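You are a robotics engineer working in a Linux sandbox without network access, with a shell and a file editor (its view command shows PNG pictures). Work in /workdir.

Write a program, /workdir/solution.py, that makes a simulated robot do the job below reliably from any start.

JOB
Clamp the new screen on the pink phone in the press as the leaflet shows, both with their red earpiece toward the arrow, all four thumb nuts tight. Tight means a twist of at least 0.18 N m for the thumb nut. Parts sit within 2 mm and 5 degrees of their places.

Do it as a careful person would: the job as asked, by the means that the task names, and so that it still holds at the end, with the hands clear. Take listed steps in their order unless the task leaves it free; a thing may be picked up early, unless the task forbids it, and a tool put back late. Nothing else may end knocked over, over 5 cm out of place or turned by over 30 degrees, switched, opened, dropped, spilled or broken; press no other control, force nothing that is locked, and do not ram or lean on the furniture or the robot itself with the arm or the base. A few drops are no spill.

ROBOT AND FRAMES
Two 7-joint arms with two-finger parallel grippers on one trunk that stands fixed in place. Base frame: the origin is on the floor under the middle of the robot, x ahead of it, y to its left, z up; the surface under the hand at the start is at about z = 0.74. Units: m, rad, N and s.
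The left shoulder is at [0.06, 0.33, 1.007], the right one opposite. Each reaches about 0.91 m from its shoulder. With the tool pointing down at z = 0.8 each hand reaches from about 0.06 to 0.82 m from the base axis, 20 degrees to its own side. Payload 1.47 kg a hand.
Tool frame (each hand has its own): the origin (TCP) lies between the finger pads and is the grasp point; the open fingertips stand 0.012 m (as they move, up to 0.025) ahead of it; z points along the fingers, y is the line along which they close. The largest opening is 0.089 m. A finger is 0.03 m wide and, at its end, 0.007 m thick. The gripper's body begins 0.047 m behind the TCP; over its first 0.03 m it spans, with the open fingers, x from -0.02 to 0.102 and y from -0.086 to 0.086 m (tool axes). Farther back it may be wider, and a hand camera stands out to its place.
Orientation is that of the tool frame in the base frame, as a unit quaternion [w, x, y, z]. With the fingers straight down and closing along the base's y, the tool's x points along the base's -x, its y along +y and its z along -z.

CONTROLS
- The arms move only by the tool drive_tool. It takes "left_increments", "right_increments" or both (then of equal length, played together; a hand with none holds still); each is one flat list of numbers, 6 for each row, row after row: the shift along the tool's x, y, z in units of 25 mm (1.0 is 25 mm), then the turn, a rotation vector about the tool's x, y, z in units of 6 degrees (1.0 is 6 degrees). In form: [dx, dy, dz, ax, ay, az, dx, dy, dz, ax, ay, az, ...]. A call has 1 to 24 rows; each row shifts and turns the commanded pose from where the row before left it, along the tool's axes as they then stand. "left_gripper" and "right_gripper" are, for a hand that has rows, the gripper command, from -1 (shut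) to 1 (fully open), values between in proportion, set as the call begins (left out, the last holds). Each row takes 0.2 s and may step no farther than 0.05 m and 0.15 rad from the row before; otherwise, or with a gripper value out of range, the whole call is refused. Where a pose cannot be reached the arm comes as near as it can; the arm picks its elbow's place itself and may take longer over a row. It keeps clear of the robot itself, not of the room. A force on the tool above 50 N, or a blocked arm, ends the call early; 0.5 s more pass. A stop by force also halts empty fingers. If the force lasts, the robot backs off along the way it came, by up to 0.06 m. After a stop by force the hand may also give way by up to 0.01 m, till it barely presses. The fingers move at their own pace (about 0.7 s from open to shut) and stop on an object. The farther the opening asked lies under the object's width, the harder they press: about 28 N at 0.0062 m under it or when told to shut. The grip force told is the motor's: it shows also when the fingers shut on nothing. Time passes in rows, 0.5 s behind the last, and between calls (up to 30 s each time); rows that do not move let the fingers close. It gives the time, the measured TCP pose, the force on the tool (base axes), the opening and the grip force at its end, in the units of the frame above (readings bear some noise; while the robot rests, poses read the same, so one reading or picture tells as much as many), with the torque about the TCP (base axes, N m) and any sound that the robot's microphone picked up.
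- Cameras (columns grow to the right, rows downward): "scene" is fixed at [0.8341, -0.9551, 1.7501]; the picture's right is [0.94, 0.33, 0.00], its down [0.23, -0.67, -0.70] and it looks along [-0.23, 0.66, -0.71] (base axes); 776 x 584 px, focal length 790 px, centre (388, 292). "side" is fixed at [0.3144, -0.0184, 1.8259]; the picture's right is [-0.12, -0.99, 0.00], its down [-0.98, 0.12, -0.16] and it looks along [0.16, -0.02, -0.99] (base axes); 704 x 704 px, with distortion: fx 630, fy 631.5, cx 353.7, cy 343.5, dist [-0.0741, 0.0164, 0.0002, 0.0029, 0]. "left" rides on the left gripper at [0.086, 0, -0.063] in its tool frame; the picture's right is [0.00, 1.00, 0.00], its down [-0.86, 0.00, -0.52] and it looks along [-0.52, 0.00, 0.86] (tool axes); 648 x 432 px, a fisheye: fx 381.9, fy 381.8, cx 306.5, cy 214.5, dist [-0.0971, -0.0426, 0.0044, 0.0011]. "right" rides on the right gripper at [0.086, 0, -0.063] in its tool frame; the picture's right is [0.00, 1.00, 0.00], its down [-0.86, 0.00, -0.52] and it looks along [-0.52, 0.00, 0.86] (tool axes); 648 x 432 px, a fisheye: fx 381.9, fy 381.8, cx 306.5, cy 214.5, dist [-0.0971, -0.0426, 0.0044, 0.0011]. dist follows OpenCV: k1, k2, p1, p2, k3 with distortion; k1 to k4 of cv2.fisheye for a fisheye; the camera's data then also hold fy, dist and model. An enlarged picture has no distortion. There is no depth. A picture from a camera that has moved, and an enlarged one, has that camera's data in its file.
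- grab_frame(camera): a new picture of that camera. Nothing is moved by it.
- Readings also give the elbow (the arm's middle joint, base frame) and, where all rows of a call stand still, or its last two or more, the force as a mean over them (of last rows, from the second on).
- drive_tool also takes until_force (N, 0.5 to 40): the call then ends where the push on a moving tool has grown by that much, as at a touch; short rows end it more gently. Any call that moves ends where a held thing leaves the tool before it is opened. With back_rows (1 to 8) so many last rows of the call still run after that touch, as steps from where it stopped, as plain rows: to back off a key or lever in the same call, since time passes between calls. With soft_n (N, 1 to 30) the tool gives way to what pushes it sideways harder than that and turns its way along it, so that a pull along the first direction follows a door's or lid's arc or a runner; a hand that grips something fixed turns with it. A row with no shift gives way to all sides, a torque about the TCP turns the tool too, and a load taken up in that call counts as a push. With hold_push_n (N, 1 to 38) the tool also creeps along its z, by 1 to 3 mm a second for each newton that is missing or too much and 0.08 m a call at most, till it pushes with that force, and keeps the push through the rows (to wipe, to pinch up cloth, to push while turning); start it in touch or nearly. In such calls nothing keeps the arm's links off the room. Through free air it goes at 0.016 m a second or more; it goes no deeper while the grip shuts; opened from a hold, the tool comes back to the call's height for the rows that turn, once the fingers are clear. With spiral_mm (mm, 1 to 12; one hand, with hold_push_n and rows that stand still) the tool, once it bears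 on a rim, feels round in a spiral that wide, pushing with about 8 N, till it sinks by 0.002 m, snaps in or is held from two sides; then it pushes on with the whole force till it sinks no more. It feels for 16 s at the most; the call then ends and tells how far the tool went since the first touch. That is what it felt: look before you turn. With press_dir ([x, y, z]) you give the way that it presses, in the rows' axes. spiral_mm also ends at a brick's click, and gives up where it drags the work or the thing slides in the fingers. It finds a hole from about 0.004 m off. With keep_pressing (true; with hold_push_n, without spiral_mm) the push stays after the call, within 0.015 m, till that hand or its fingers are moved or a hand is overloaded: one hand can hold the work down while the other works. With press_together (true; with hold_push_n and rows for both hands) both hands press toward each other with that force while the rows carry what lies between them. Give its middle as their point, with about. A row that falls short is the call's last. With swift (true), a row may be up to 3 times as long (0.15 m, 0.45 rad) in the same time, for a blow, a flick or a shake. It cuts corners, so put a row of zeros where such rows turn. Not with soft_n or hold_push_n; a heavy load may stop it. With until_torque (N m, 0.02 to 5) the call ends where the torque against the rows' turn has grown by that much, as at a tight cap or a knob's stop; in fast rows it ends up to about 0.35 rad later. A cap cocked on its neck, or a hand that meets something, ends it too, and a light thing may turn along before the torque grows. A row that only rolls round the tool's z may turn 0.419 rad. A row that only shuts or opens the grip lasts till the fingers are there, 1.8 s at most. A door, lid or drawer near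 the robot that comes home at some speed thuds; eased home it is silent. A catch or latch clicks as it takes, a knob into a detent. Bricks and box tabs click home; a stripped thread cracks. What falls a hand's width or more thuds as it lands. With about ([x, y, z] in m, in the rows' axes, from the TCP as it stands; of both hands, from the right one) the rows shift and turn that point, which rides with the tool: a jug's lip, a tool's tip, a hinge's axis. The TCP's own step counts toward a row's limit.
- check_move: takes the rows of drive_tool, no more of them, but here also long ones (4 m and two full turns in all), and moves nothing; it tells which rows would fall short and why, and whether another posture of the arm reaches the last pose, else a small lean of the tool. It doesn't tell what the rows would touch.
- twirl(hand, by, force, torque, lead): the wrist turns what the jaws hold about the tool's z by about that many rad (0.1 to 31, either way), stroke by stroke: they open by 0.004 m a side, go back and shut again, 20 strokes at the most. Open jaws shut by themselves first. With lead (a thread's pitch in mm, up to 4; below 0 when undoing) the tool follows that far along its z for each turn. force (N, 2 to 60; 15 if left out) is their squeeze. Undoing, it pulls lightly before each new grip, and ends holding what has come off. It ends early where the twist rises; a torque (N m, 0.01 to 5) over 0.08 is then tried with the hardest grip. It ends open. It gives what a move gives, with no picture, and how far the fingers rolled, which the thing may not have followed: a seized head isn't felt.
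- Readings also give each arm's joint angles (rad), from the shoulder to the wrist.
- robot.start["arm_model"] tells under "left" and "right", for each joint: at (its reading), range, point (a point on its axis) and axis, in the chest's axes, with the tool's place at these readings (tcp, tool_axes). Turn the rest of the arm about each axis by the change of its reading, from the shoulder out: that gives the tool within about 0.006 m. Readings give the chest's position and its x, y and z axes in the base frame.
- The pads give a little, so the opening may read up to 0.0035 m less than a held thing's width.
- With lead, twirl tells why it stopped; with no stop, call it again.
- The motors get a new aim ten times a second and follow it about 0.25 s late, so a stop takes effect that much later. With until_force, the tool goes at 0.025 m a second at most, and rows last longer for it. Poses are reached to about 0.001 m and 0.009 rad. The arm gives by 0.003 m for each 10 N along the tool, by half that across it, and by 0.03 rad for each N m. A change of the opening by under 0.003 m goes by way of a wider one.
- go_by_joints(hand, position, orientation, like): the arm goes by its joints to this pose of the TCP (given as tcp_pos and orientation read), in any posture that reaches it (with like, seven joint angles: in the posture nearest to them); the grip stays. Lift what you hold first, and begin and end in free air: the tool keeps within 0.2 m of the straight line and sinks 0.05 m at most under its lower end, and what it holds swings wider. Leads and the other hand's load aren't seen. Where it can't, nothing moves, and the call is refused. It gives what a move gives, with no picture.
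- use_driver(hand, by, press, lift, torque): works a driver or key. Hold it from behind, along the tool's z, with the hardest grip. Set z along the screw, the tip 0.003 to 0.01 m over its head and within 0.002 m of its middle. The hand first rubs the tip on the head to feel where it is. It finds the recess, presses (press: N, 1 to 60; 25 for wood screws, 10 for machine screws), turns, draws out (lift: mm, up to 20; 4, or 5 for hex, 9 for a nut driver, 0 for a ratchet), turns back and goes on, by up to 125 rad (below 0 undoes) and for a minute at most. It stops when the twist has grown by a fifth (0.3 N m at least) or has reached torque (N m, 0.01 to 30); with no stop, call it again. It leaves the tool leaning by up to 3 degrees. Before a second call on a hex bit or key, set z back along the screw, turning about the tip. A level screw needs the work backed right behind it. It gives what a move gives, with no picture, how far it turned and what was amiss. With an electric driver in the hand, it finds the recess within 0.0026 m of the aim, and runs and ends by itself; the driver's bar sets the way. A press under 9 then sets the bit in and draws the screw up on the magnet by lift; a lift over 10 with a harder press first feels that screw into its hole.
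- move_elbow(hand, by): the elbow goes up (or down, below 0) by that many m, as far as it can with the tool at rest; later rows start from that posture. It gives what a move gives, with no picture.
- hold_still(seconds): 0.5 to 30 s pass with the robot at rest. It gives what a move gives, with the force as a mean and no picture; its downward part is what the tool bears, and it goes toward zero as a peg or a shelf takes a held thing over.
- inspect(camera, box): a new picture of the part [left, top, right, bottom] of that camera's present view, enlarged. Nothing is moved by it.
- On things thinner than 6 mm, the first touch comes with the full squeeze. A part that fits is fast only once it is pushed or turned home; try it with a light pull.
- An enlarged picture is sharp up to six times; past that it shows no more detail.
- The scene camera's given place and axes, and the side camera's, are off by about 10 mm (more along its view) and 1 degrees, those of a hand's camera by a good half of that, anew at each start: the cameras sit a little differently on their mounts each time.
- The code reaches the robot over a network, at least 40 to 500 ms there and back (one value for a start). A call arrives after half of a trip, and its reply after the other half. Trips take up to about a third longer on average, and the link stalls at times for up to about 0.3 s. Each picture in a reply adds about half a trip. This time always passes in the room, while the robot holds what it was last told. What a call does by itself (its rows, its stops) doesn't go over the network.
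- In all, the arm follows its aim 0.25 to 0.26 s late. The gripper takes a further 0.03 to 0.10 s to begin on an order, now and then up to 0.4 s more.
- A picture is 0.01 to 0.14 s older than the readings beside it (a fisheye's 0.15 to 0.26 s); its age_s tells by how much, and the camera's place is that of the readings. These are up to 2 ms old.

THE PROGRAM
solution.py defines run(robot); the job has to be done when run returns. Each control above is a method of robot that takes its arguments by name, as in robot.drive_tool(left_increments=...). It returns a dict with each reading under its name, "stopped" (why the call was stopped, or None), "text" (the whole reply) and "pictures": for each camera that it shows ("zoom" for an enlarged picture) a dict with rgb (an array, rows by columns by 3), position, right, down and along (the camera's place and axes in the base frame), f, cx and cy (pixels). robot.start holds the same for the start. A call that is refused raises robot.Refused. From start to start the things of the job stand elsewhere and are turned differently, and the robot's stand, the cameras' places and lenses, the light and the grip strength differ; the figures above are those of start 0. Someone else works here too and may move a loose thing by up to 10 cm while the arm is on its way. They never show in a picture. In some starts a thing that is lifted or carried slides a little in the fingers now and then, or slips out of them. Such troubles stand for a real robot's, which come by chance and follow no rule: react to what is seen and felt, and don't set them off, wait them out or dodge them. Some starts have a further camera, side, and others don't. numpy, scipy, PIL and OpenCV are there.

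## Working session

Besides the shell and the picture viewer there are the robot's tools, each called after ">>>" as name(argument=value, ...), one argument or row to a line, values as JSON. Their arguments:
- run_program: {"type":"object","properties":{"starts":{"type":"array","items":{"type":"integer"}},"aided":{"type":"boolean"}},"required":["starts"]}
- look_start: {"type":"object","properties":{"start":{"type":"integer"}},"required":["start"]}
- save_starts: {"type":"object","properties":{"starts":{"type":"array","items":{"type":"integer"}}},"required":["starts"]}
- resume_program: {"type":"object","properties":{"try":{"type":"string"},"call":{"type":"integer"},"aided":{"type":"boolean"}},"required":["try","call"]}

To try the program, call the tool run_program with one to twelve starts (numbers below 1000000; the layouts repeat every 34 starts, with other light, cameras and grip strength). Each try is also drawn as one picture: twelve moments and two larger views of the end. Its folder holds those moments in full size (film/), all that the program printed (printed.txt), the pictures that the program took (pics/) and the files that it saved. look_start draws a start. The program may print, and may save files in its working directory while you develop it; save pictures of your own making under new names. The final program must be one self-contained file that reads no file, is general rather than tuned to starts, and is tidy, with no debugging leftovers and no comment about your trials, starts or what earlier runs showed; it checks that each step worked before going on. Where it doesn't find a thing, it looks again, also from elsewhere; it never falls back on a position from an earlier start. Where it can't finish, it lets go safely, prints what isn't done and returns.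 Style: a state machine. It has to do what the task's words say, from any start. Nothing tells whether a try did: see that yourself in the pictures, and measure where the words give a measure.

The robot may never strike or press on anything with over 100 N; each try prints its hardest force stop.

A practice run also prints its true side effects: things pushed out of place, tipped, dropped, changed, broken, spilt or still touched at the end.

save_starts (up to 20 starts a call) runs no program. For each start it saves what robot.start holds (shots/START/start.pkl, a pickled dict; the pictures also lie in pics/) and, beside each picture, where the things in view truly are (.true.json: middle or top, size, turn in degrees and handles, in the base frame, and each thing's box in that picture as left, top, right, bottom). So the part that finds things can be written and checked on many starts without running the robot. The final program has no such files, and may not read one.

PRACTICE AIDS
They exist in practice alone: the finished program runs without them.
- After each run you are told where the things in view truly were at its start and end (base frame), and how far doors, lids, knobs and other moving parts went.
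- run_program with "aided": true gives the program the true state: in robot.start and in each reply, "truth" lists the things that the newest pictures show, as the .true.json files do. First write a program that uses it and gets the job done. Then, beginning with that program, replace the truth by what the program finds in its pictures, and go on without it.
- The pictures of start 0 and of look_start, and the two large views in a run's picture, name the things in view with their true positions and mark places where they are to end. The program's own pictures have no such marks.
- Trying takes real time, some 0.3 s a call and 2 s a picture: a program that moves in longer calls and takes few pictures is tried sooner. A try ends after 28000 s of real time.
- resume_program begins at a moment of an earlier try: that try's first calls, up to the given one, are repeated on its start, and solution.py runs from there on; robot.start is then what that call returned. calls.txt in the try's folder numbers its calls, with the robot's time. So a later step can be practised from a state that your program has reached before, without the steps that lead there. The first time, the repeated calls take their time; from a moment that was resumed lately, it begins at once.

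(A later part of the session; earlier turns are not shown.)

```bash
cd /workdir; cut -c1-260 runs/011_start0/printed.txt | head -210
```

```text
[0s/0s] SURVEY  left
[13s/2s] CALIBRATE  left
   press [579.95  44.82 739.78] y90.0 t0.0 leaflet [760.    40.   739.78] y2.0 t0.0 [(array([-1.43, -1.25, 13.84]), array([-8.48, -7.1 ,  1.84])), (array([-0.22,  0.03, -3.34]), array([ 0.75, -4.06, -7.82]))]
[76s/93s] NEXT_PART  left
[76s/93s] FIND green silicone pad left
   found [543.48 295.48 750.88] y99.6 t1.3
[76s/93s] APPROACH green silicone pad left
   measure #23 [545.22 295.04 753.16] y98.3 t0.1 share 0.96 err [0.22 0.05 0.66] truth y-82.0 t0 
   grasp left [545.23 295.07 775.26] y-81.7 t0.1 in part [-0.  -0.  22.1] y-180.0 t0.0 stretch 0.411
[85s/109s] GRASP green silicone pad left
   settle 2 calls [ 0.65 -0.25  0.24] [-2.36  2.41  4.57] 
   settle 5 calls [-0.28  0.03 -0.66] [ 4.8   1.51 -3.89] 
   tool [544.7 294.9 799.5] y-81.5 t0.1 w 0.058 j [-2.323, -0.426, 2.379, 2.157, 0.447, 0.716, -1.667]
[92s/123s] CARRY green silicone pad left
   measure #24 [544.96 294.68 777.86] y98.4 t1.3 share 0.92 err [ 0.01 -0.33 -0.64] truth y-82.0 t1 hold [ 0.17 -0.11 21.54] y-179.9 t1.3
[94s/124s] SEAT green silicone pad left
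   measure #25 [580.55  45.8  784.24] y89.9 t0.5 share 0.94 err [ 0.54 -0.18 -0.26] truth y-90.0 t1 hold [ 0.15 -0.1  21.57] y-179.9 t1.3
   settle 7 calls [-0.05  0.04  0.16] [-0.59  0.42 -2.83] 
      call 87 drive_tool {'until_force': 6} ["stopped in row 13 (left hand): the force on the tool changed by as much as was asked; the commanded pose now lies on the row's line, as far along as the tool got"] [0.5798, 0.045, 0.7742] F [-0.5, -0.5, 0.9] T [0.0
   lower gap 0.9 [580.3   44.81 752.64] y89.7 t0.2 F [-0.5, -0.5, 0.9]
   tool [579.9  44.4 833.1] y-90.0 t1.1 w 0.0691 j [-2.114, -0.646, 2.503, 1.679, 0.449, 0.949, -1.346]
[107s/141s] CHECK green silicone pad left
   measure #26 [580.14  44.41 751.98] y89.9 t0.6 share 0.84 err [ 0.15 -0.62  0.48] truth y-90.0 t0 
the green silicone pad is in place
   miss [-0.42 -0.2   0.19] y-0.1 t0.6
[109s/142s] NEXT_PART green silicone pad left
[109s/142s] FIND pink phone left
   found [636.13 310.62 752.48] y103.6 t0.4
[110s/142s] APPROACH pink phone left
   measure #28 [636.11 310.64 753.  ] y103.6 t0.3 share 0.82 err [ 0.12 -0.38 -0.  ] truth y-76.0 t0 
   grasp left [636.17 310.54 775.89] y-76.4 t0.3 in part [-0.   0.  22.9] y-180.0 t0.0 stretch 0.501
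[119s/152s] GRASP pink phone left
   settle 2 calls [ 0.5  -0.12  0.61] [-3.17 -3.26  0.1 ] 
   settle 9 calls [ 0.09 -0.15 -0.59] [-0.03 -5.73  0.09] 
   tool [636.2 312.4 799.8] y-76.4 t0.1 w 0.0582 j [-2.527, -0.691, 2.449, 1.749, 0.545, 0.904, -1.644]
[127s/168s] CARRY pink phone left
   measure #29 [636.34 312.08 776.94] y103.7 t0.5 share 0.76 err [ 0.34  0.05 -0.06] truth y-76.0 t0 hold [ 0.15 -0.18 22.46] y-180.0 t0.6
[130s/170s] SEAT pink phone left
   measure #30 [579.05  43.84 785.85] y89.9 t0.3 share 0.78 err [ 0.04 -0.14 -0.15] truth y-90.0 t1 hold [ 0.19 -0.21 22.46] y-180.0 t0.5
   settle 10 calls [ 0.94 -0.47  0.16] [ 0.99 -0.54  1.4 ] 
      call 126 drive_tool {'until_force': 6} ["stopped in row 10 (left hand): the force on the tool changed by as much as was asked; the commanded pose now lies on the row's line, as far along as the tool got"] [0.5797, 0.0451, 0.7798] F [0.0, -1.0, -0.2] T [0
   lower gap 0.6 [579.76  44.75 757.34] y90.1 t0.1 F [0.0, -1.0, -0.2]
   tool [579.   46.1 837.1] y-89.8 t0.6 w 0.0683 j [-2.114, -0.653, 2.485, 1.658, 0.469, 0.995, -1.363]
[147s/190s] CHECK pink phone left
   measure #31 [579.33  44.99 757.09] y90.0 t0.2 share 0.83 err [ 0.33 -0.03  0.09] truth y-90.0 t0 
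the pink phone is in place
   miss [0.16 0.62 0.31] y-0.0 t0.2
[150s/192s] NEXT_PART pink phone left
[150s/192s] FIND new screen left
   found [451.84 279.26 751.86] y97.9 t0.9
[151s/192s] APPROACH new screen left
   measure #33 [454.46 279.48 753.11] y98.3 t0.2 share 0.52 err [-0.54 -0.52  0.61] truth y-82.0 t0 
   grasp left [454.51 279.43 774.5 ] y-81.7 t0.2 in part [-0.  -0.  21.4] y-180.0 t0.0 stretch 0.323
[158s/200s] GRASP new screen left
   settle 2 calls [0.53 0.1  0.4 ] [ 5.1  -6.62  3.3 ] 
   settle 8 calls [ 0.48 -0.05  0.1 ] [ 0.35  0.12 -2.32] 
   tool [454.1 280.  799.7] y-81.8 t0.2 w 0.058 j [-1.979, -0.145, 2.124, 2.501, 0.222, 0.581, -1.464]
[167s/217s] CARRY new screen left
   measure #34 [454.42 279.77 777.71] y98.3 t0.6 share 0.75 err [ 0.44 -0.23 -0.79] truth y-82.0 t0 hold [ 0.41 -0.14 21.89] y179.9 t0.4
[169s/218s] SEAT new screen left
   measure #35 [578.83  45.05 782.52] y90.4 t0.1 share 0.74 err [-0.17  0.05  0.02] truth y-90.0 t0 hold [ 0.37 -0.12 21.88] y179.9 t0.3
   settle 9 calls [0.03 0.1  0.14] [ 0.37 -0.67 -2.15] 
   lower gap -0.3 [580.51  44.26 764.52] y89.9 t0.1 F [-0.3, 0.7, 2.8]
   tool [579.1  44.2 844.2] y-90.2 t0.4 w 0.0687 j [-2.065, -0.661, 2.428, 1.656, 0.49, 1.007, -1.372]
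[185s/236s] CHECK new screen left
   measure #36 [580.26  44.19 764.72] y89.9 t0.2 share 0.78 err [ 0.26 -0.82  0.22] truth y-90.0 t0 
the new screen is in place
   miss [-0.64 -0.31 -0.06] y-0.1 t0.2
[187s/237s] NEXT_PART new screen left
[187s/237s] FIND yellow foam pad left
   found [ 514.89 -184.33  753.1 ] y92.6 t0.1
[189s/237s] APPROACH yellow foam pad left
   measure #38 [ 514.58 -184.91  753.21] y92.4 t0.2 share 0.98 err [-0.43  0.1   0.21] truth y-88.0 t0 
   grasp right [ 514.52 -184.87  776.11] y92.4 t0.2 in part [ 0.  -0.  22.9] y-0.0 t0.0 stretch 0.401
[197s/251s] GRASP yellow foam pad right
   settle 3 calls [-0.11 -0.45  0.49] [ 1.84 -3.   -2.81] 
   settle 10 calls [-0.49  0.7  -0.01] [-3.94  2.54 -8.46] 
   tool [ 513.9 -185.   801.6] y91.9 t0.3 w 0.0581 j [2.613, -0.428, -2.286, 2.187, -0.492, 0.73, -0.946]
[206s/269s] CARRY yellow foam pad right
   measure #39 [ 513.45 -184.35  778.79] y92.3 t2.5 share 0.88 err [-0.37 -0.34 -0.21] truth y-88.0 t3 hold [ 0.42 -0.39 22.61] y-0.2 t2.4
[208s/270s] SEAT yellow foam pad right
   measure #40 [579.94  46.72 784.11] y90.0 t0.1 share 0.84 err [-0.06 -0.27  0.11] truth y-90.0 t0 hold [ 0.4  -0.4  22.59] y-0.1 t2.4
   settle 10 calls [ 0.15  0.91 -0.43] [0.23 1.41 4.56] 
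   lower gap -0.4 [579.76  45.33 767.41] y90.1 t0.1 F [-0.8, -0.9, 3.7]
   tool [576.   44.9 850. ] y90.2 t2.5 w 0.0692 j [3.04, -1.079, -1.923, 1.393, -1.052, 1.337, -0.424]
[223s/289s] CHECK yellow foam pad right
   measure #41 [579.4   45.28 768.02] y90.2 t0.1 share 0.94 err [-0.6   0.28  0.02] truth y-90.0 t0 
the yellow foam pad is in place
   miss [0.46 0.54 0.24] y0.1 t0.1
[225s/290s] NEXT_PART yellow foam pad right
[225s/290s] FIND pressure plate right
   found [ 638.54 -379.13  742.61] y19.6 t3.7
[226s/290s] APPROACH pressure plate right
   measure #43 [ 638.98 -377.35  745.84] y18.2 t3.5 share 0.74 err [-0.05 -0.38  1.81] truth y-162.0 t3 
   grasp right [ 638.9  -380.07  790.81] y-11.7 t3.5 in part [ 0.    0.   45.05] y-30.0 t0.0 stretch 0.507
[233s/298s] GRASP pressure plate right
   settle 2 calls [ 0.23 -0.14  0.45] [-1.47  1.92  2.27] 
   settle 4 calls [-0.15  0.3  -0.22] [-1.27  3.84  0.22] 
   tool [ 637.5 -380.   814.1] y-11.6 t3.6 w 0.0255 j [2.197, -0.913, -2.056, 1.695, -0.831, 1.087, 0.593]
[240s/311s] CARRY pressure plate right
   measure #44 [ 636.76 -376.82  768.71] y18.3 t3.2 share 0.78 err [-0.24  0.22  1.68] truth y-162.0 t3 hold [-0.81 -0.19 45.  ] y-30.0 t0.4
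[243s/312s] SEAT pressure plate right
   measure #45 [582.79  45.36 802.68] y89.8 t0.3 share 0.76 err [-0.3   0.32  1.68] truth y-90.0 t0 hold [-0.76 -0.23 45.02] y-30.0 t0.4
   settle 4 calls [ 0.05 -0.05  0.  ] [-0.4   2.21  3.  ] 
      call 233 drive_tool {'until_force': 6} ["stopped in row 10 (right hand): the force on the tool changed by as much as was asked; the commanded pose now lies on the row's line, as far along as the tool got"] [0.5805, 0.0446, 0.8253] F [0.3, 1.1, -1.6] T [-
   lower gap 4.5 [579.31  44.22 780.29] y90.2 t0.5 F [0.3, 1.1, -1.6]
      call 234 drive_tool {'hold_push_n': 7, 'spiral_mm': 3, 'press_dir': [0.0036289875124838203, 0.013666187133790014, 0.9999000278922181]} ['the right tool went since the first touch: [0.001, 0.0014, 0.0003]', 'stopped in row 1 (right hand): it sank and bear
   lower gap 1.4 [580.28  45.35 777.19] y90.2 t0.5 F [-0.6, -1.2, 4.0]
   tool [582.1  47.7 879.2] y60.3 t0.5 w 0.0369 j [3.058, -1.279, -1.625, 1.232, -1.272, 1.623, 0.098]
[264s/336s] CHECK pressure plate right
   measure #46 [580.49  45.41 776.86] y90.1 t0.2 share 0.59 err [-0.54 -0.56  0.86] truth y-90.0 t0 
the pressure plate is in place
   miss [ 0.59 -0.55  1.08] y0.0 t0.2
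[267s/337s] NEXT_PART pressure plate right
[267s/337s] FIND thumb nut right
   found [432.78  73.95 743.66] y0.7 t8.2
[267s/337s] APPROACH thumb nut right
   measure #48 [423.73  88.24 740.49] y-2.0 t0.5 share 0.93 err [-0.23 -0.81  0.99] truth y87.0 t0 
   measure #50 [423.87  88.62 740.3 ] y9.8 t1.1 share 0.90 err [-0.06 -0.5   0.8 ] truth y87.0 t0 
   grasp left [424.12  88.15 768.88] y-50.2 t1.1 in part [ 0.    0.   28.58] y-60.0 t0.0 stretch 0.365
[282s/355s] GRASP thumb nut left
   settle 2 calls [-0.03  0.31  0.73] [-1.1   3.98 -3.09] 
   settle 7 calls [0.02 0.24 0.72] [-0.17  1.33 -5.75] 
   tool [424.4  87.4 794. ] y-50.6 t1.0 w 0.0257 j [-1.648, -0.33, 2.25, 2.332, 0.414, 0.656, -0.592]
[290s/370s] CARRY thumb nut left
   measure #51 [424.2   88.   764.22] y9.5 t1.4 share 0.91 err [ 0.13 -0.18 -0.28] truth y87.0 t1 hold [ 0.07 -0.29 29.48] y-60.0 t1.1
[293s/372s] SEAT thumb nut left
   measure #52 [624.27  -8.62 801.32] y29.9 t0.9 share 0.89 err [ 0.38 -0.63 -0.18] truth y107.0 t1 hold [ 0.55 -0.22 28.98] y-59.8 t1.0
   settle 10 calls [ 0.3   1.18 -0.03] [ 1.59 -1.15 -0.46] 
      call 278 drive_tool {'until_force': 4} ["stopped in row 3 (left hand): the force on the tool changed by as much as was asked; the commanded pose now lies on the row's line, as far along as the tool got"] [0.6237, -0.0064, 0.8192] F [-0.1, 0.2, -0.6] T [0
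   lower gap 0.4 [624.32  -7.03 790.23] y30.0 t0.1 F [-0.1, 0.2, -0.6]
   tool [623.7  -6.4 819.2] y-29.8 t1.1 w 0.0257 j [-2.135, -0.937, 2.398, 1.297, 0.66, 1.141, -0.316]
[308s/387s] RUN_DOWN thumb nut left
      call 280 twirl {'hand': 'left', 'by': 31.0, 'force': 15, 'torque': 0.06, 'lead': 1.0} ['fingers rolled: 18.326', 'strokes: 7'] [0.6251, -0.0072, 0.816] F [0.5, -0.5, -0.2] T [0.0, -0.01, 0.02] w 0.0385
      call 281 twirl {'hand': 'left', 'by': 17.674, 'force': 15, 'torque': 0.06, 'lead': 1.0} ['fingers rolled: 15.708', 'strokes: 6'] [0.6237, -0.0074, 0.8134] F [0.2, 0.3, -0.1] T [-0.02, 0.01, -0.01] w 0.0372
      call 282 twirl {'hand': 'left', 'by': 1.9659999999999993, 'force': 15, 'torque': 0.06, 'lead': 1.0} ['fingers rolled: 1.972', 'strokes: 2'] [0.6249, -0.0072, 0.8129] F [-0.9, -0.1, -0.5] T [-0.01, 0.02, 0.01] w 0.0369
   tool [626.1  -8.4 874. ] y-172.4 t0.7 w 0.0352 j [-2.046, -1.028, 2.103, 1.155, 0.841, 1.391, -2.843]
[404s/534s] CHECK thumb nut left
   measure #53 [623.89  -7.17 784.14] y27.9 t0.6 share 0.94 err [-0.19 -0.19  0.64] truth y-135.0 t0 
the thumb nut is in place
   miss [-0.1   0.02 -5.64] y-2.2 t0.6
[406s/534s] NEXT_PART thumb nut left
[406s/534s] FIND thumb nut left
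   found [435.83  37.55 733.18] y2.9 t12.3
[406s/534s] APPROACH thumb nut left
   measure #55 [440.77  35.9  740.44] y7.8 t0.6 share 0.94 err [-0.16 -0.1   0.94] truth y-156.0 t0 
   grasp left [441.05  35.9  769.02] y-22.2 t0.6 in part [ 0.   -0.   28.58] y-30.0 t0.0 stretch 0.407
[414s/545s] GRASP thumb nut left
   settle 1 calls [-0.19  0.08  0.38] [-5.78  1.6  -1.75] 
   settle 2 calls [ 0.21 -0.41  0.27] [ 1.3  -3.86 -1.79] 
   tool [441.2  35.4 792.9] y-22.3 t0.6 w 0.0259 j [-1.265, -1.136, 1.707, 2.08, 1.236, 1.262, -0.506]
[419s/555s] CARRY thumb nut left
   measure #56 [441.13  35.54 763.53] y8.1 t1.0 share 0.94 err [ 0.22 -0.36  0.03] truth y-156.0 t1 hold [ 0.22  0.01 29.17] y-30.3 t1.0
[421s/556s] SEAT thumb nut left
   measure #57 [626.46  96.61 802.63] y0.2 t0.8 share 0.91 err [ 0.51 -0.3   0.13] truth y-164.0 t1 hold [ 0.98  0.08 28.67] y-30.3 t1.3
   settle 10 calls [ 0.18 -0.03 -0.65] [-2.45 -3.   -5.57] 
      call 314 drive_tool {'until_force': 4} ["stopped in row 2 (left hand): the force on the tool changed by as much as was asked; the commanded pose now lies on the row's line, as far along as the tool got"] [0.623, 0.0972, 0.8187] F [3.0, 1.0, -0.3] T [-0.0
   lower gap 0.3 [624.15  97.25 790.04] y-0.3 t0.2 F [3.0, 1.0, -0.3]
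   tool [623.   97.2 818.7] y-30.6 t1.4 w 0.0259 j [-1.895, -1.182, 1.819, 1.525, 1.143, 1.344, -0.716]
[433s/571s] RUN_DOWN thumb nut left
      call 316 twirl {'hand': 'left', 'by': 31.0, 'force': 15, 'torque': 0.06, 'lead': 1.0} ['fingers rolled: 18.151', 'strokes: 7'] [0.6233, 0.097, 0.8146] F [0.2, 0.0, -0.8] T [0.01, 0.05, 0.01] w 0.0391
      call 317 twirl {'hand': 'left', 'by': 17.849, 'force': 15, 'torque': 0.06, 'lead': 1.0} ['fingers rolled: 14.94', 'strokes: 7'] [0.6237, 0.096, 0.8115] F [-0.5, 0.1, 0.0] T [0.0, 0.0, -0.01] w 0.0365
      call 318 twirl {'hand': 'left', 'by': 2.9090000000000007, 'force': 15, 'torque': 0.06, 'lead': 1.0} ['fingers rolled: 2.915', 'strokes: 3'] [0.6241, 0.0968, 0.8106] F [-0.2, 0.0, 0.3] T [-0.01, 0.0, 0.02] w 0.0392
   tool [623.1  95.  869.4] y-114.0 t2.6 w 0.0352 j [-1.977, -0.883, 2.056, 1.511, 0.766, 1.218, -2.014]
[542s/731s] CHECK thumb nut left
   measure #58 [623.95  97.   783.76] y2.0 t0.8 share 0.92 err [-0.06 -0.1   0.26] truth y-35.0 t0 
the thumb nut is in place
   miss [ 0.05  0.15 -6.02] y1.9 t0.8
[544s/732s] NEXT_PART thumb nut left
[544s/732s] FIND thumb nut left
   found [ 371.33 -245.72  738.02] y3.3 t1.5
[546s/732s] APPROACH thumb nut left
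   measure #60 [ 373.17 -244.32  739.97] y4.3 t0.8 share 0.91 err [ 0.26 -0.35  0.47] truth y63.0 t0 
   grasp left [ 373.52 -244.44  768.55] y-55.7 t0.8 in part [-0.    0.   28.58] y-60.0 t0.0 stretch 0.581
[553s/742s] GRASP thumb nut left
   settle 8 calls [ 0.55  0.34 -0.15] [-0.39  3.59 -2.37] 
   settle 8 calls [-0.04 -0.05 -0.25] [ 1.31 -1.83  2.07] 
GRASP: the fingers did not close on the thumb nut
[561s/761s] RECOVER thumb nut left
[563s/766s] FIND thumb nut left
   found [ 392.8  -298.52  733.28] y3.8 t8.7
[563s/766s] APPROACH thumb nut left
   measure #63 [ 395.25 -299.5   740.25] y5.3 t2.5 share 0.88 err [-0.5   0.29  0.74] truth y63.0 t0 
   grasp right [ 396.19 -300.3   768.81] y-9.7 t2.5 in part [ 0.   -0.   28.58] y-15.0 t0.0 stretch 0.269
[572s/777s] GRASP thumb nut right
   settle 2 calls [ 0.23 -0.45 -0.28] [ 0.89 -3.26 -1.02] 
   settle 4 calls [ 0.14 -0.33  0.1 ] [-2.32  5.13  4.93] 
   tool [ 396.2 -300.6  794.6] y-9.5 t2.7 w 0.0238 j [1.573, -1.356, -1.492, 2.566, -1.34, 1.429, 1.152]
[578s/790s] CARRY thumb nut right
   measure #64 [ 395.69 -299.59  765.56] y8.9 t1.5 share 0.75 err [0.52 0.32 1.06] truth y58.0 t0 hold [ 0.54 -0.14 28.85] y-18.5 t3.6
[580s/792s] SEAT thumb nut right
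   measure #65 [535.68  95.49 800.59] y60.9 t1.1 share 0.82 err [0.71 0.63 0.09] truth y109.0 t1 hold [ 0.22  0.01 28.75] y-19.2 t2.7
      call 372 drive_tool {'until_force': 4} ["stopped in row 1 (right hand): the force on the tool changed by as much as was asked; the commanded pose now lies on the row's line, as far along as the tool got"] [0.5365, 0.097, 0.821] F [0.9, -0.3, -0.9] T [-0.
   settle 2 calls [ 0.42  0.34 -0.03] [-4.34 -0.53 -1.23] TOUCH
   lower gap 0.7 [535.68  96.84 790.47] y60.0 t0.1 F [2.1, -1.1, 2.9]
   tool [536.8  97.  819.2] y40.8 t2.7 w 0.0238 j [0.981, 0.805, -0.374, 1.342, 0.325, 1.096, -0.161]
[593s/804s] RUN_DOWN thumb nut right
      call 375 twirl {'hand': 'right', 'by': 31.0, 'force': 15, 'torque': 0.06, 'lead': 1.0} ['fingers rolled: 18.85', 'strokes: 8'] [0.5369, 0.0973, 0.8162] F [-1.0, 0.1, 0.2] T [0.0, 0.02, 0.0] w 0.0371
      call 376 twirl {'hand': 'right', 'by': 17.15, 'force': 15, 'torque': 0.06, 'lead': 1.0} ['fingers rolled: 15.533', 'strokes: 6'] [0.536, 0.0971, 0.813] F [-0.3, 0.2, -0.1] T [0.06, 0.0, 0.0] w 0.0371
      call 377 twirl {'hand': 'right', 'by': 1.616999999999999, 'force': 15, 'torque': 0.06, 'lead': 1.0} ['fingers rolled: 1.623', 'strokes: 2'] [0.5365, 0.0969, 0.813] F [0.3, -0.4, -0.4] T [0.02, 0.01, 0.0] w 0.0368
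   tool [538.7  96.2 871.9] y-101.1 t1.9 w 0.0355 j [0.894, 0.712, -0.255, 1.316, 0.204, 1.164, 2.379]
[704s/962s] CHECK thumb nut right
   measure #66 [536.21  97.04 784.48] y57.6 t1.3 share 0.86 err [ 0.16 -0.12  0.97] truth y-154.0 t0 
the thumb nut is in place
   miss [ 0.37 -0.14 -5.31] y-2.4 t1.3
[706s/963s] NEXT_PART thumb nut right
[706s/963s] FIND thumb nut right
   found [ 373.35 -243.71  739.12] y1.8 t1.6
[706s/963s] APPROACH thumb nut right
APPROACH: the thumb nut is no longer there
```

View /workdir/runs/011_start0/film.png

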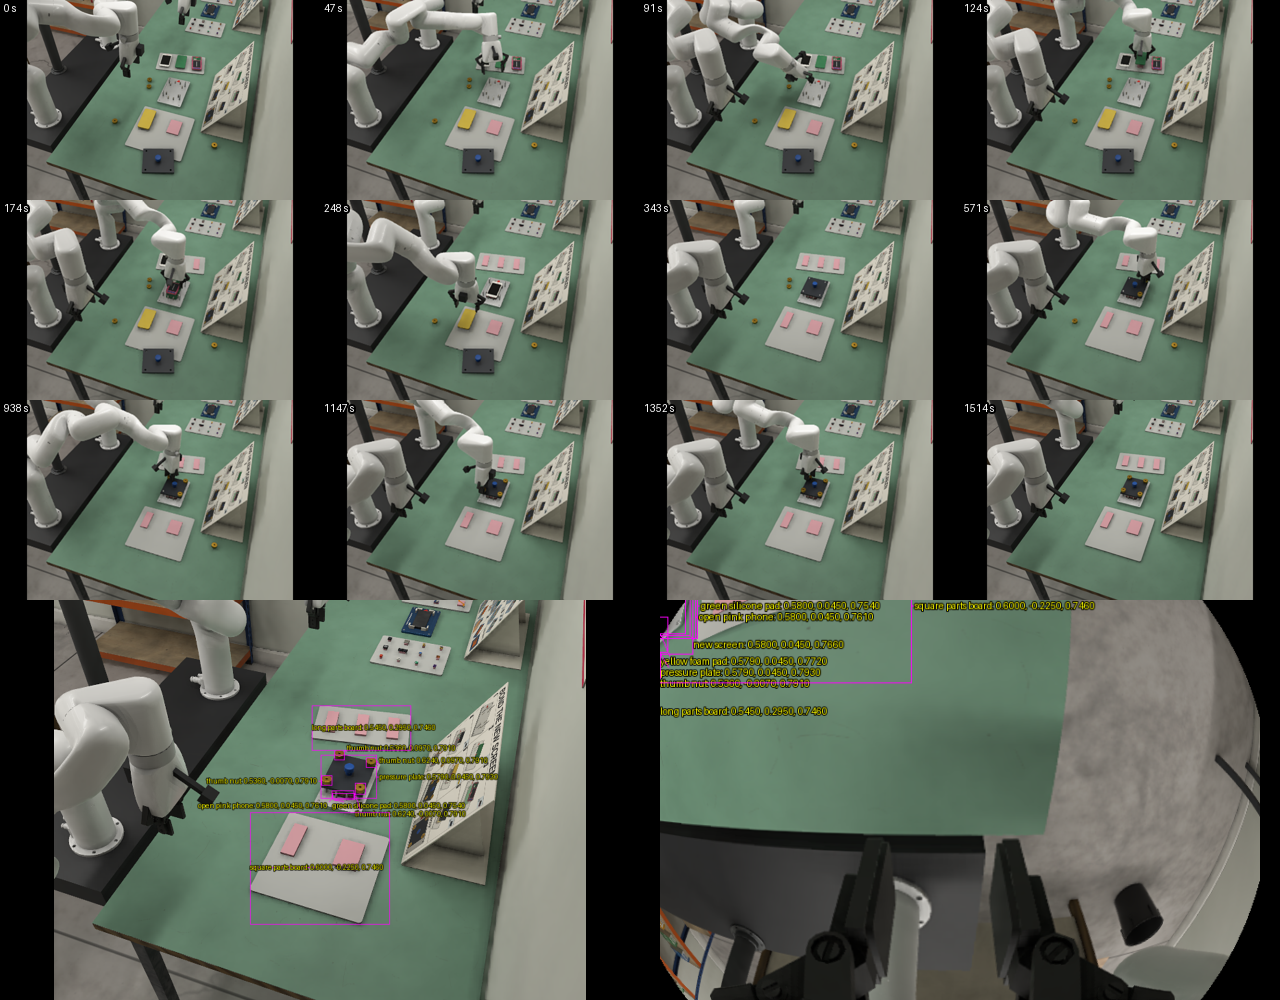

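```bash
cd /workdir; cut -c1-250 runs/011_start0/printed.txt | sed -n '210,290p'
```

```text
APPROACH: the thumb nut is no longer there
[713s/977s] RECOVER thumb nut left
[716s/981s] FIND thumb nut left
   found [ 836.59 -218.78  741.86] y5.2 t0.3
[718s/981s] APPROACH thumb nut left
   measure #70 [ 847.69 -223.03  740.07] y10.4 t0.4 share 0.94 err [-0.35  0.02  0.57] truth y-32.0 t0 
   measure #72 [ 849.27 -221.94  737.68] y-0.8 t5.8 share 0.93 err [ 0.65  0.61 -1.86] truth y-32.0 t0 
   grasp right [ 838.77 -228.25  768.76] y28.6 t45.8 in part [-7.84 -4.5  32.16] y30.0 t40.0 stretch 0.577
[732s/1003s] GRASP thumb nut right
   settle 2 calls [-0.43  0.42 -0.3 ] [ 0.42 -5.28 -3.47] 
   settle 2 calls [-0.1  -0.05  0.1 ] [3.55 0.84 1.47] 
   tool [ 839.1 -230.1  792.8] y29.2 t45.7 w 0.0243 j [2.735, -1.176, -2.463, 1.344, -0.529, 0.117, -0.314]
[737s/1014s] CARRY thumb nut right
   measure #73 [ 848.1  -223.71  762.97] y3.5 t6.2 share 0.66 err [-1.11  0.12 -0.57] truth y-38.0 t1 hold [-14.28  -0.89  29.11] y38.7 t50.5
[743s/1015s] SET_ASIDE thumb nut right
   measure #74 [461.22 -48.1  764.54] y-130.4 t9.8 share 0.71 err [ 0.73  0.71 -1.07] truth y49.0 t6 hold [-13.19   0.77  30.19] y-109.6 t43.7
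      call 418 drive_tool {'until_force': 4} ["stopped in row 10 (right hand): the force on the tool changed by as much as was asked; the commanded pose now lies on the row's line, as far along as the tool got"] [0.4495, -0.0472, 0.7709] F [-0.8, -0.
   lower gap 0.1 [460.18 -50.45 739.9 ] y89.9 t0.4 F [-0.8, -0.3, 0.7]
[766s/1041s] APPROACH thumb nut right
   measure #76 [460.04 -49.57 740.53] y0.3 t0.4 share 0.93 err [0.08 0.39 1.03] truth y-91.0 t0 
   grasp left [460.2  -49.71 769.12] y-44.7 t0.4 in part [ 0.    0.   28.58] y-45.0 t0.0 stretch 0.478
[774s/1052s] GRASP thumb nut left
   settle 4 calls [-0.1  -0.15 -0.12] [ 4.33 -0.6   1.16] 
   settle 4 calls [-0.14  0.29 -0.01] [ 4.33 -0.6   1.16] 
   tool [459.5 -49.3 794.7] y-45.2 t0.5 w 0.0259 j [-1.546, -0.794, 2.157, 1.84, 0.796, 0.976, -0.532]
[781s/1067s] CARRY thumb nut left
   measure #77 [459.45 -48.98 764.98] y0.2 t0.3 share 0.93 err [ 0.48  0.01 -0.52] truth y-92.0 t0 hold [ 0.03 -0.12 29.32] y-45.4 t0.4
[783s/1068s] SEAT thumb nut left
   measure #78 [537.9   -7.87 801.42] y0.1 t0.5 share 0.91 err [ 0.92 -0.81 -0.08] truth y-92.0 t1 hold [ 0.6  -0.07 28.98] y-45.1 t0.7
   settle 10 calls [ 0.16  0.12 -0.26] [4.93 3.22 0.93] 
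      call 453 drive_tool {'until_force': 4} ["stopped in row 3 (left hand): the force on the tool changed by as much as was asked; the commanded pose now lies on the row's line, as far along as the tool got"] [0.5355, -0.0065, 0.8193] F [0.2, 0.8, 0
   lower gap 0.5 [535.84  -6.57 790.32] y0.1 t0.3 F [0.2, 0.8, 0.4]
   tool [535.5  -6.5 819.3] y-45.0 t0.6 w 0.0259 j [-1.759, -0.833, 2.161, 1.679, 0.766, 1.077, -0.628]
[794s/1082s] RUN_DOWN thumb nut left
      call 455 twirl {'hand': 'left', 'by': 31.0, 'force': 15, 'torque': 0.06, 'lead': 1.0} ['fingers rolled: 18.151', 'strokes: 7'] [0.5365, -0.0073, 0.8158] F [-0.3, 0.2, -0.5] T [-0.01, 0.0, -0.01] w 0.0388
      call 456 twirl {'hand': 'left', 'by': 17.849, 'force': 15, 'torque': 0.06, 'lead': 1.0} ['fingers rolled: 15.708', 'strokes: 6'] [0.5357, -0.0071, 0.813] F [-0.8, -0.5, 1.0] T [-0.03, -0.01, -0.02] w 0.0388
      call 457 twirl {'hand': 'left', 'by': 2.141, 'force': 15, 'torque': 0.06, 'lead': 1.0} ['fingers rolled: 2.147', 'strokes: 3'] [0.5358, -0.0069, 0.8135] F [-0.3, -0.2, -0.5] T [-0.02, 0.0, -0.02] w 0.0396
   tool [535.4  -6.9 872.5] y-67.7 t0.5 w 0.0356 j [-1.623, -0.922, 1.881, 1.641, 0.92, 1.274, -1.101]
[886s/1235s] CHECK thumb nut left
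   measure #79 [536.02  -6.8  784.28] y-3.8 t2.7 share 0.85 err [ 0.09 -0.15  0.77] truth y14.0 t0 
the thumb nut is in place
   miss [ 0.04  0.41 -5.5 ] y-3.8 t2.7
[889s/1236s] NEXT_PART thumb nut left
[889s/1236s] TIGHTEN thumb nut left
   settle 3 calls [-0.35 -0.26 -0.16] [2.85 3.45 1.85] 
      call 467 twirl {'hand': 'left', 'by': 25.0, 'force': 15, 'torque': 0.06, 'lead': 1.0} ['fingers rolled: 0.838', 'strokes: 2', 'stopped: the twist at the wrist rose to the torque asked for'] [0.5365, 0.0968, 0.8115] F [0.3, -0.5, 0.1] T [0.0, 0.
   settle 9 calls [ 0.08 -0.23  0.13] [-0.33  6.31 -1.39] 
      call 480 twirl {'hand': 'left', 'by': 25.0, 'force': 15, 'torque': 0.06, 'lead': 1.0} ['fingers rolled: 0.96', 'strokes: 2', 'stopped: the twist at the wrist rose to the torque asked for'] [0.6237, -0.007, 0.812] F [0.1, -0.3, -0.5] T [0.01, 0.
   settle 2 calls [0.28 0.15 0.04] [-2.35 -1.57 -0.18] 
      call 486 twirl {'hand': 'left', 'by': 25.0, 'force': 15, 'torque': 0.06, 'lead': 1.0} ['fingers rolled: 1.1', 'strokes: 3', 'stopped: the twist at the wrist rose to the torque asked for'] [0.624, 0.0965, 0.8115] F [0.2, -0.5, 0.3] T [0.02, 0.0,
   settle 2 calls [ 0.15 -0.46 -0.17] [ 1.3  -2.51  4.76] 
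      call 492 twirl {'hand': 'left', 'by': 25.0, 'force': 15, 'torque': 0.06, 'lead': 1.0} ['fingers rolled: 0.733', 'strokes: 2', 'stopped: the twist at the wrist rose to the torque asked for'] [0.536, -0.0071, 0.8117] F [-0.4, 1.1, 0.2] T [0.04, 0
   settle 10 calls [-0.13  0.18  0.34] [ 1.95 -0.45  6.2 ] 
      call 506 twirl {'hand': 'left', 'by': 25.0, 'force': 15, 'torque': 0.27, 'lead': 1.0} ['fingers rolled: 0.785', 'strokes: 2', 'stopped: the twist at the wrist rose to the torque asked for'] [0.5355, 0.097, 0.8122] F [-0.1, -0.3, 0.7] T [-0.02, 
   settle 3 calls [ 0.25  0.25 -0.47] [1.6  5.78 0.54] 
      call 513 twirl {'hand': 'left', 'by': 25.0, 'force': 15, 'torque': 0.27, 'lead': 1.0} ['fingers rolled: 0.192', 'strokes: 2', 'stopped: the twist at the wrist rose to the torque asked for'] [0.624, -0.0069, 0.8109] F [-0.3, 0.4, -0.4] T [0.02, 
   settle 3 calls [-0.2   0.02 -0.06] [-5.11  5.09  1.78] 
      call 520 twirl {'hand': 'left', 'by': 25.0, 'force': 15, 'torque': 0.27, 'lead': 1.0} ['fingers rolled: 0.977', 'strokes: 2', 'stopped: the twist at the wrist rose to the torque asked for'] [0.624, 0.0969, 0.8121] F [0.0, -0.6, -0.4] T [0.02, 0
   settle 8 calls [-0.12 -0.14  0.64] [-0.69  4.42  2.85] 
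      call 532 twirl {'hand': 'left', 'by': 25.0, 'force': 15, 'torque': 0.27, 'lead': 1.0} ['fingers rolled: 0.96', 'strokes: 2', 'stopped: the twist at the wrist rose to the torque asked for'] [0.5363, -0.0076, 0.8127] F [0.2, -0.1, 0.1] T [0.02, -
   settle 6 calls [-0.04  0.14 -0.16] [0.45 1.95 4.25] 
      call 542 twirl {'hand': 'left', 'by': 25.0, 'force': 15, 'torque': 0.27, 'lead': 1.0} ['fingers rolled: 0.035', 'strokes: 2', 'stopped: the twist at the wrist rose to the torque asked for'] [0.536, 0.0969, 0.8116] F [0.6, -0.1, -0.2] T [0.05, 0
   settle 10 calls [ 0.37 -0.52 -0.26] [-0.    0.   -3.85] 
      call 556 twirl {'hand': 'left', 'by': 25.0, 'force': 15, 'torque': 0.27, 'lead': 1.0} ['fingers rolled: 0.785', 'strokes: 2', 'stopped: the twist at the wrist rose to the torque asked for'] [0.6235, -0.0069, 0.8118] F [0.3, 0.1, 0.2] T [0.0, -0
   settle 3 calls [-0.48  0.14  0.03] [-3.92  0.78  1.78] 
      call 563 twirl {'hand': 'left', 'by': 25.0, 'force': 15, 'torque': 0.27, 'lead': 1.0} ['fingers rolled: 0.035', 'strokes: 2', 'stopped: the twist at the wrist rose to the torque asked for'] [0.6241, 0.0969, 0.8118] F [0.6, -0.6, -0.2] T [0.02, 
   settle 4 calls [-0.23  0.05 -0.46] [3.73 5.11 2.85] 
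      call 571 twirl {'hand': 'left', 'by': 25.0, 'force': 15, 'torque': 0.27, 'lead': 1.0} ['fingers rolled: 0.035', 'strokes: 2', 'stopped: the twist at the wrist rose to the torque asked for'] [0.5365, -0.0075, 0.8116] F [0.0, -0.6, -0.6] T [-0.03
[1075s/1510s] PARK thumb nut left
the screen is clamped
real 1077s calls 573
```

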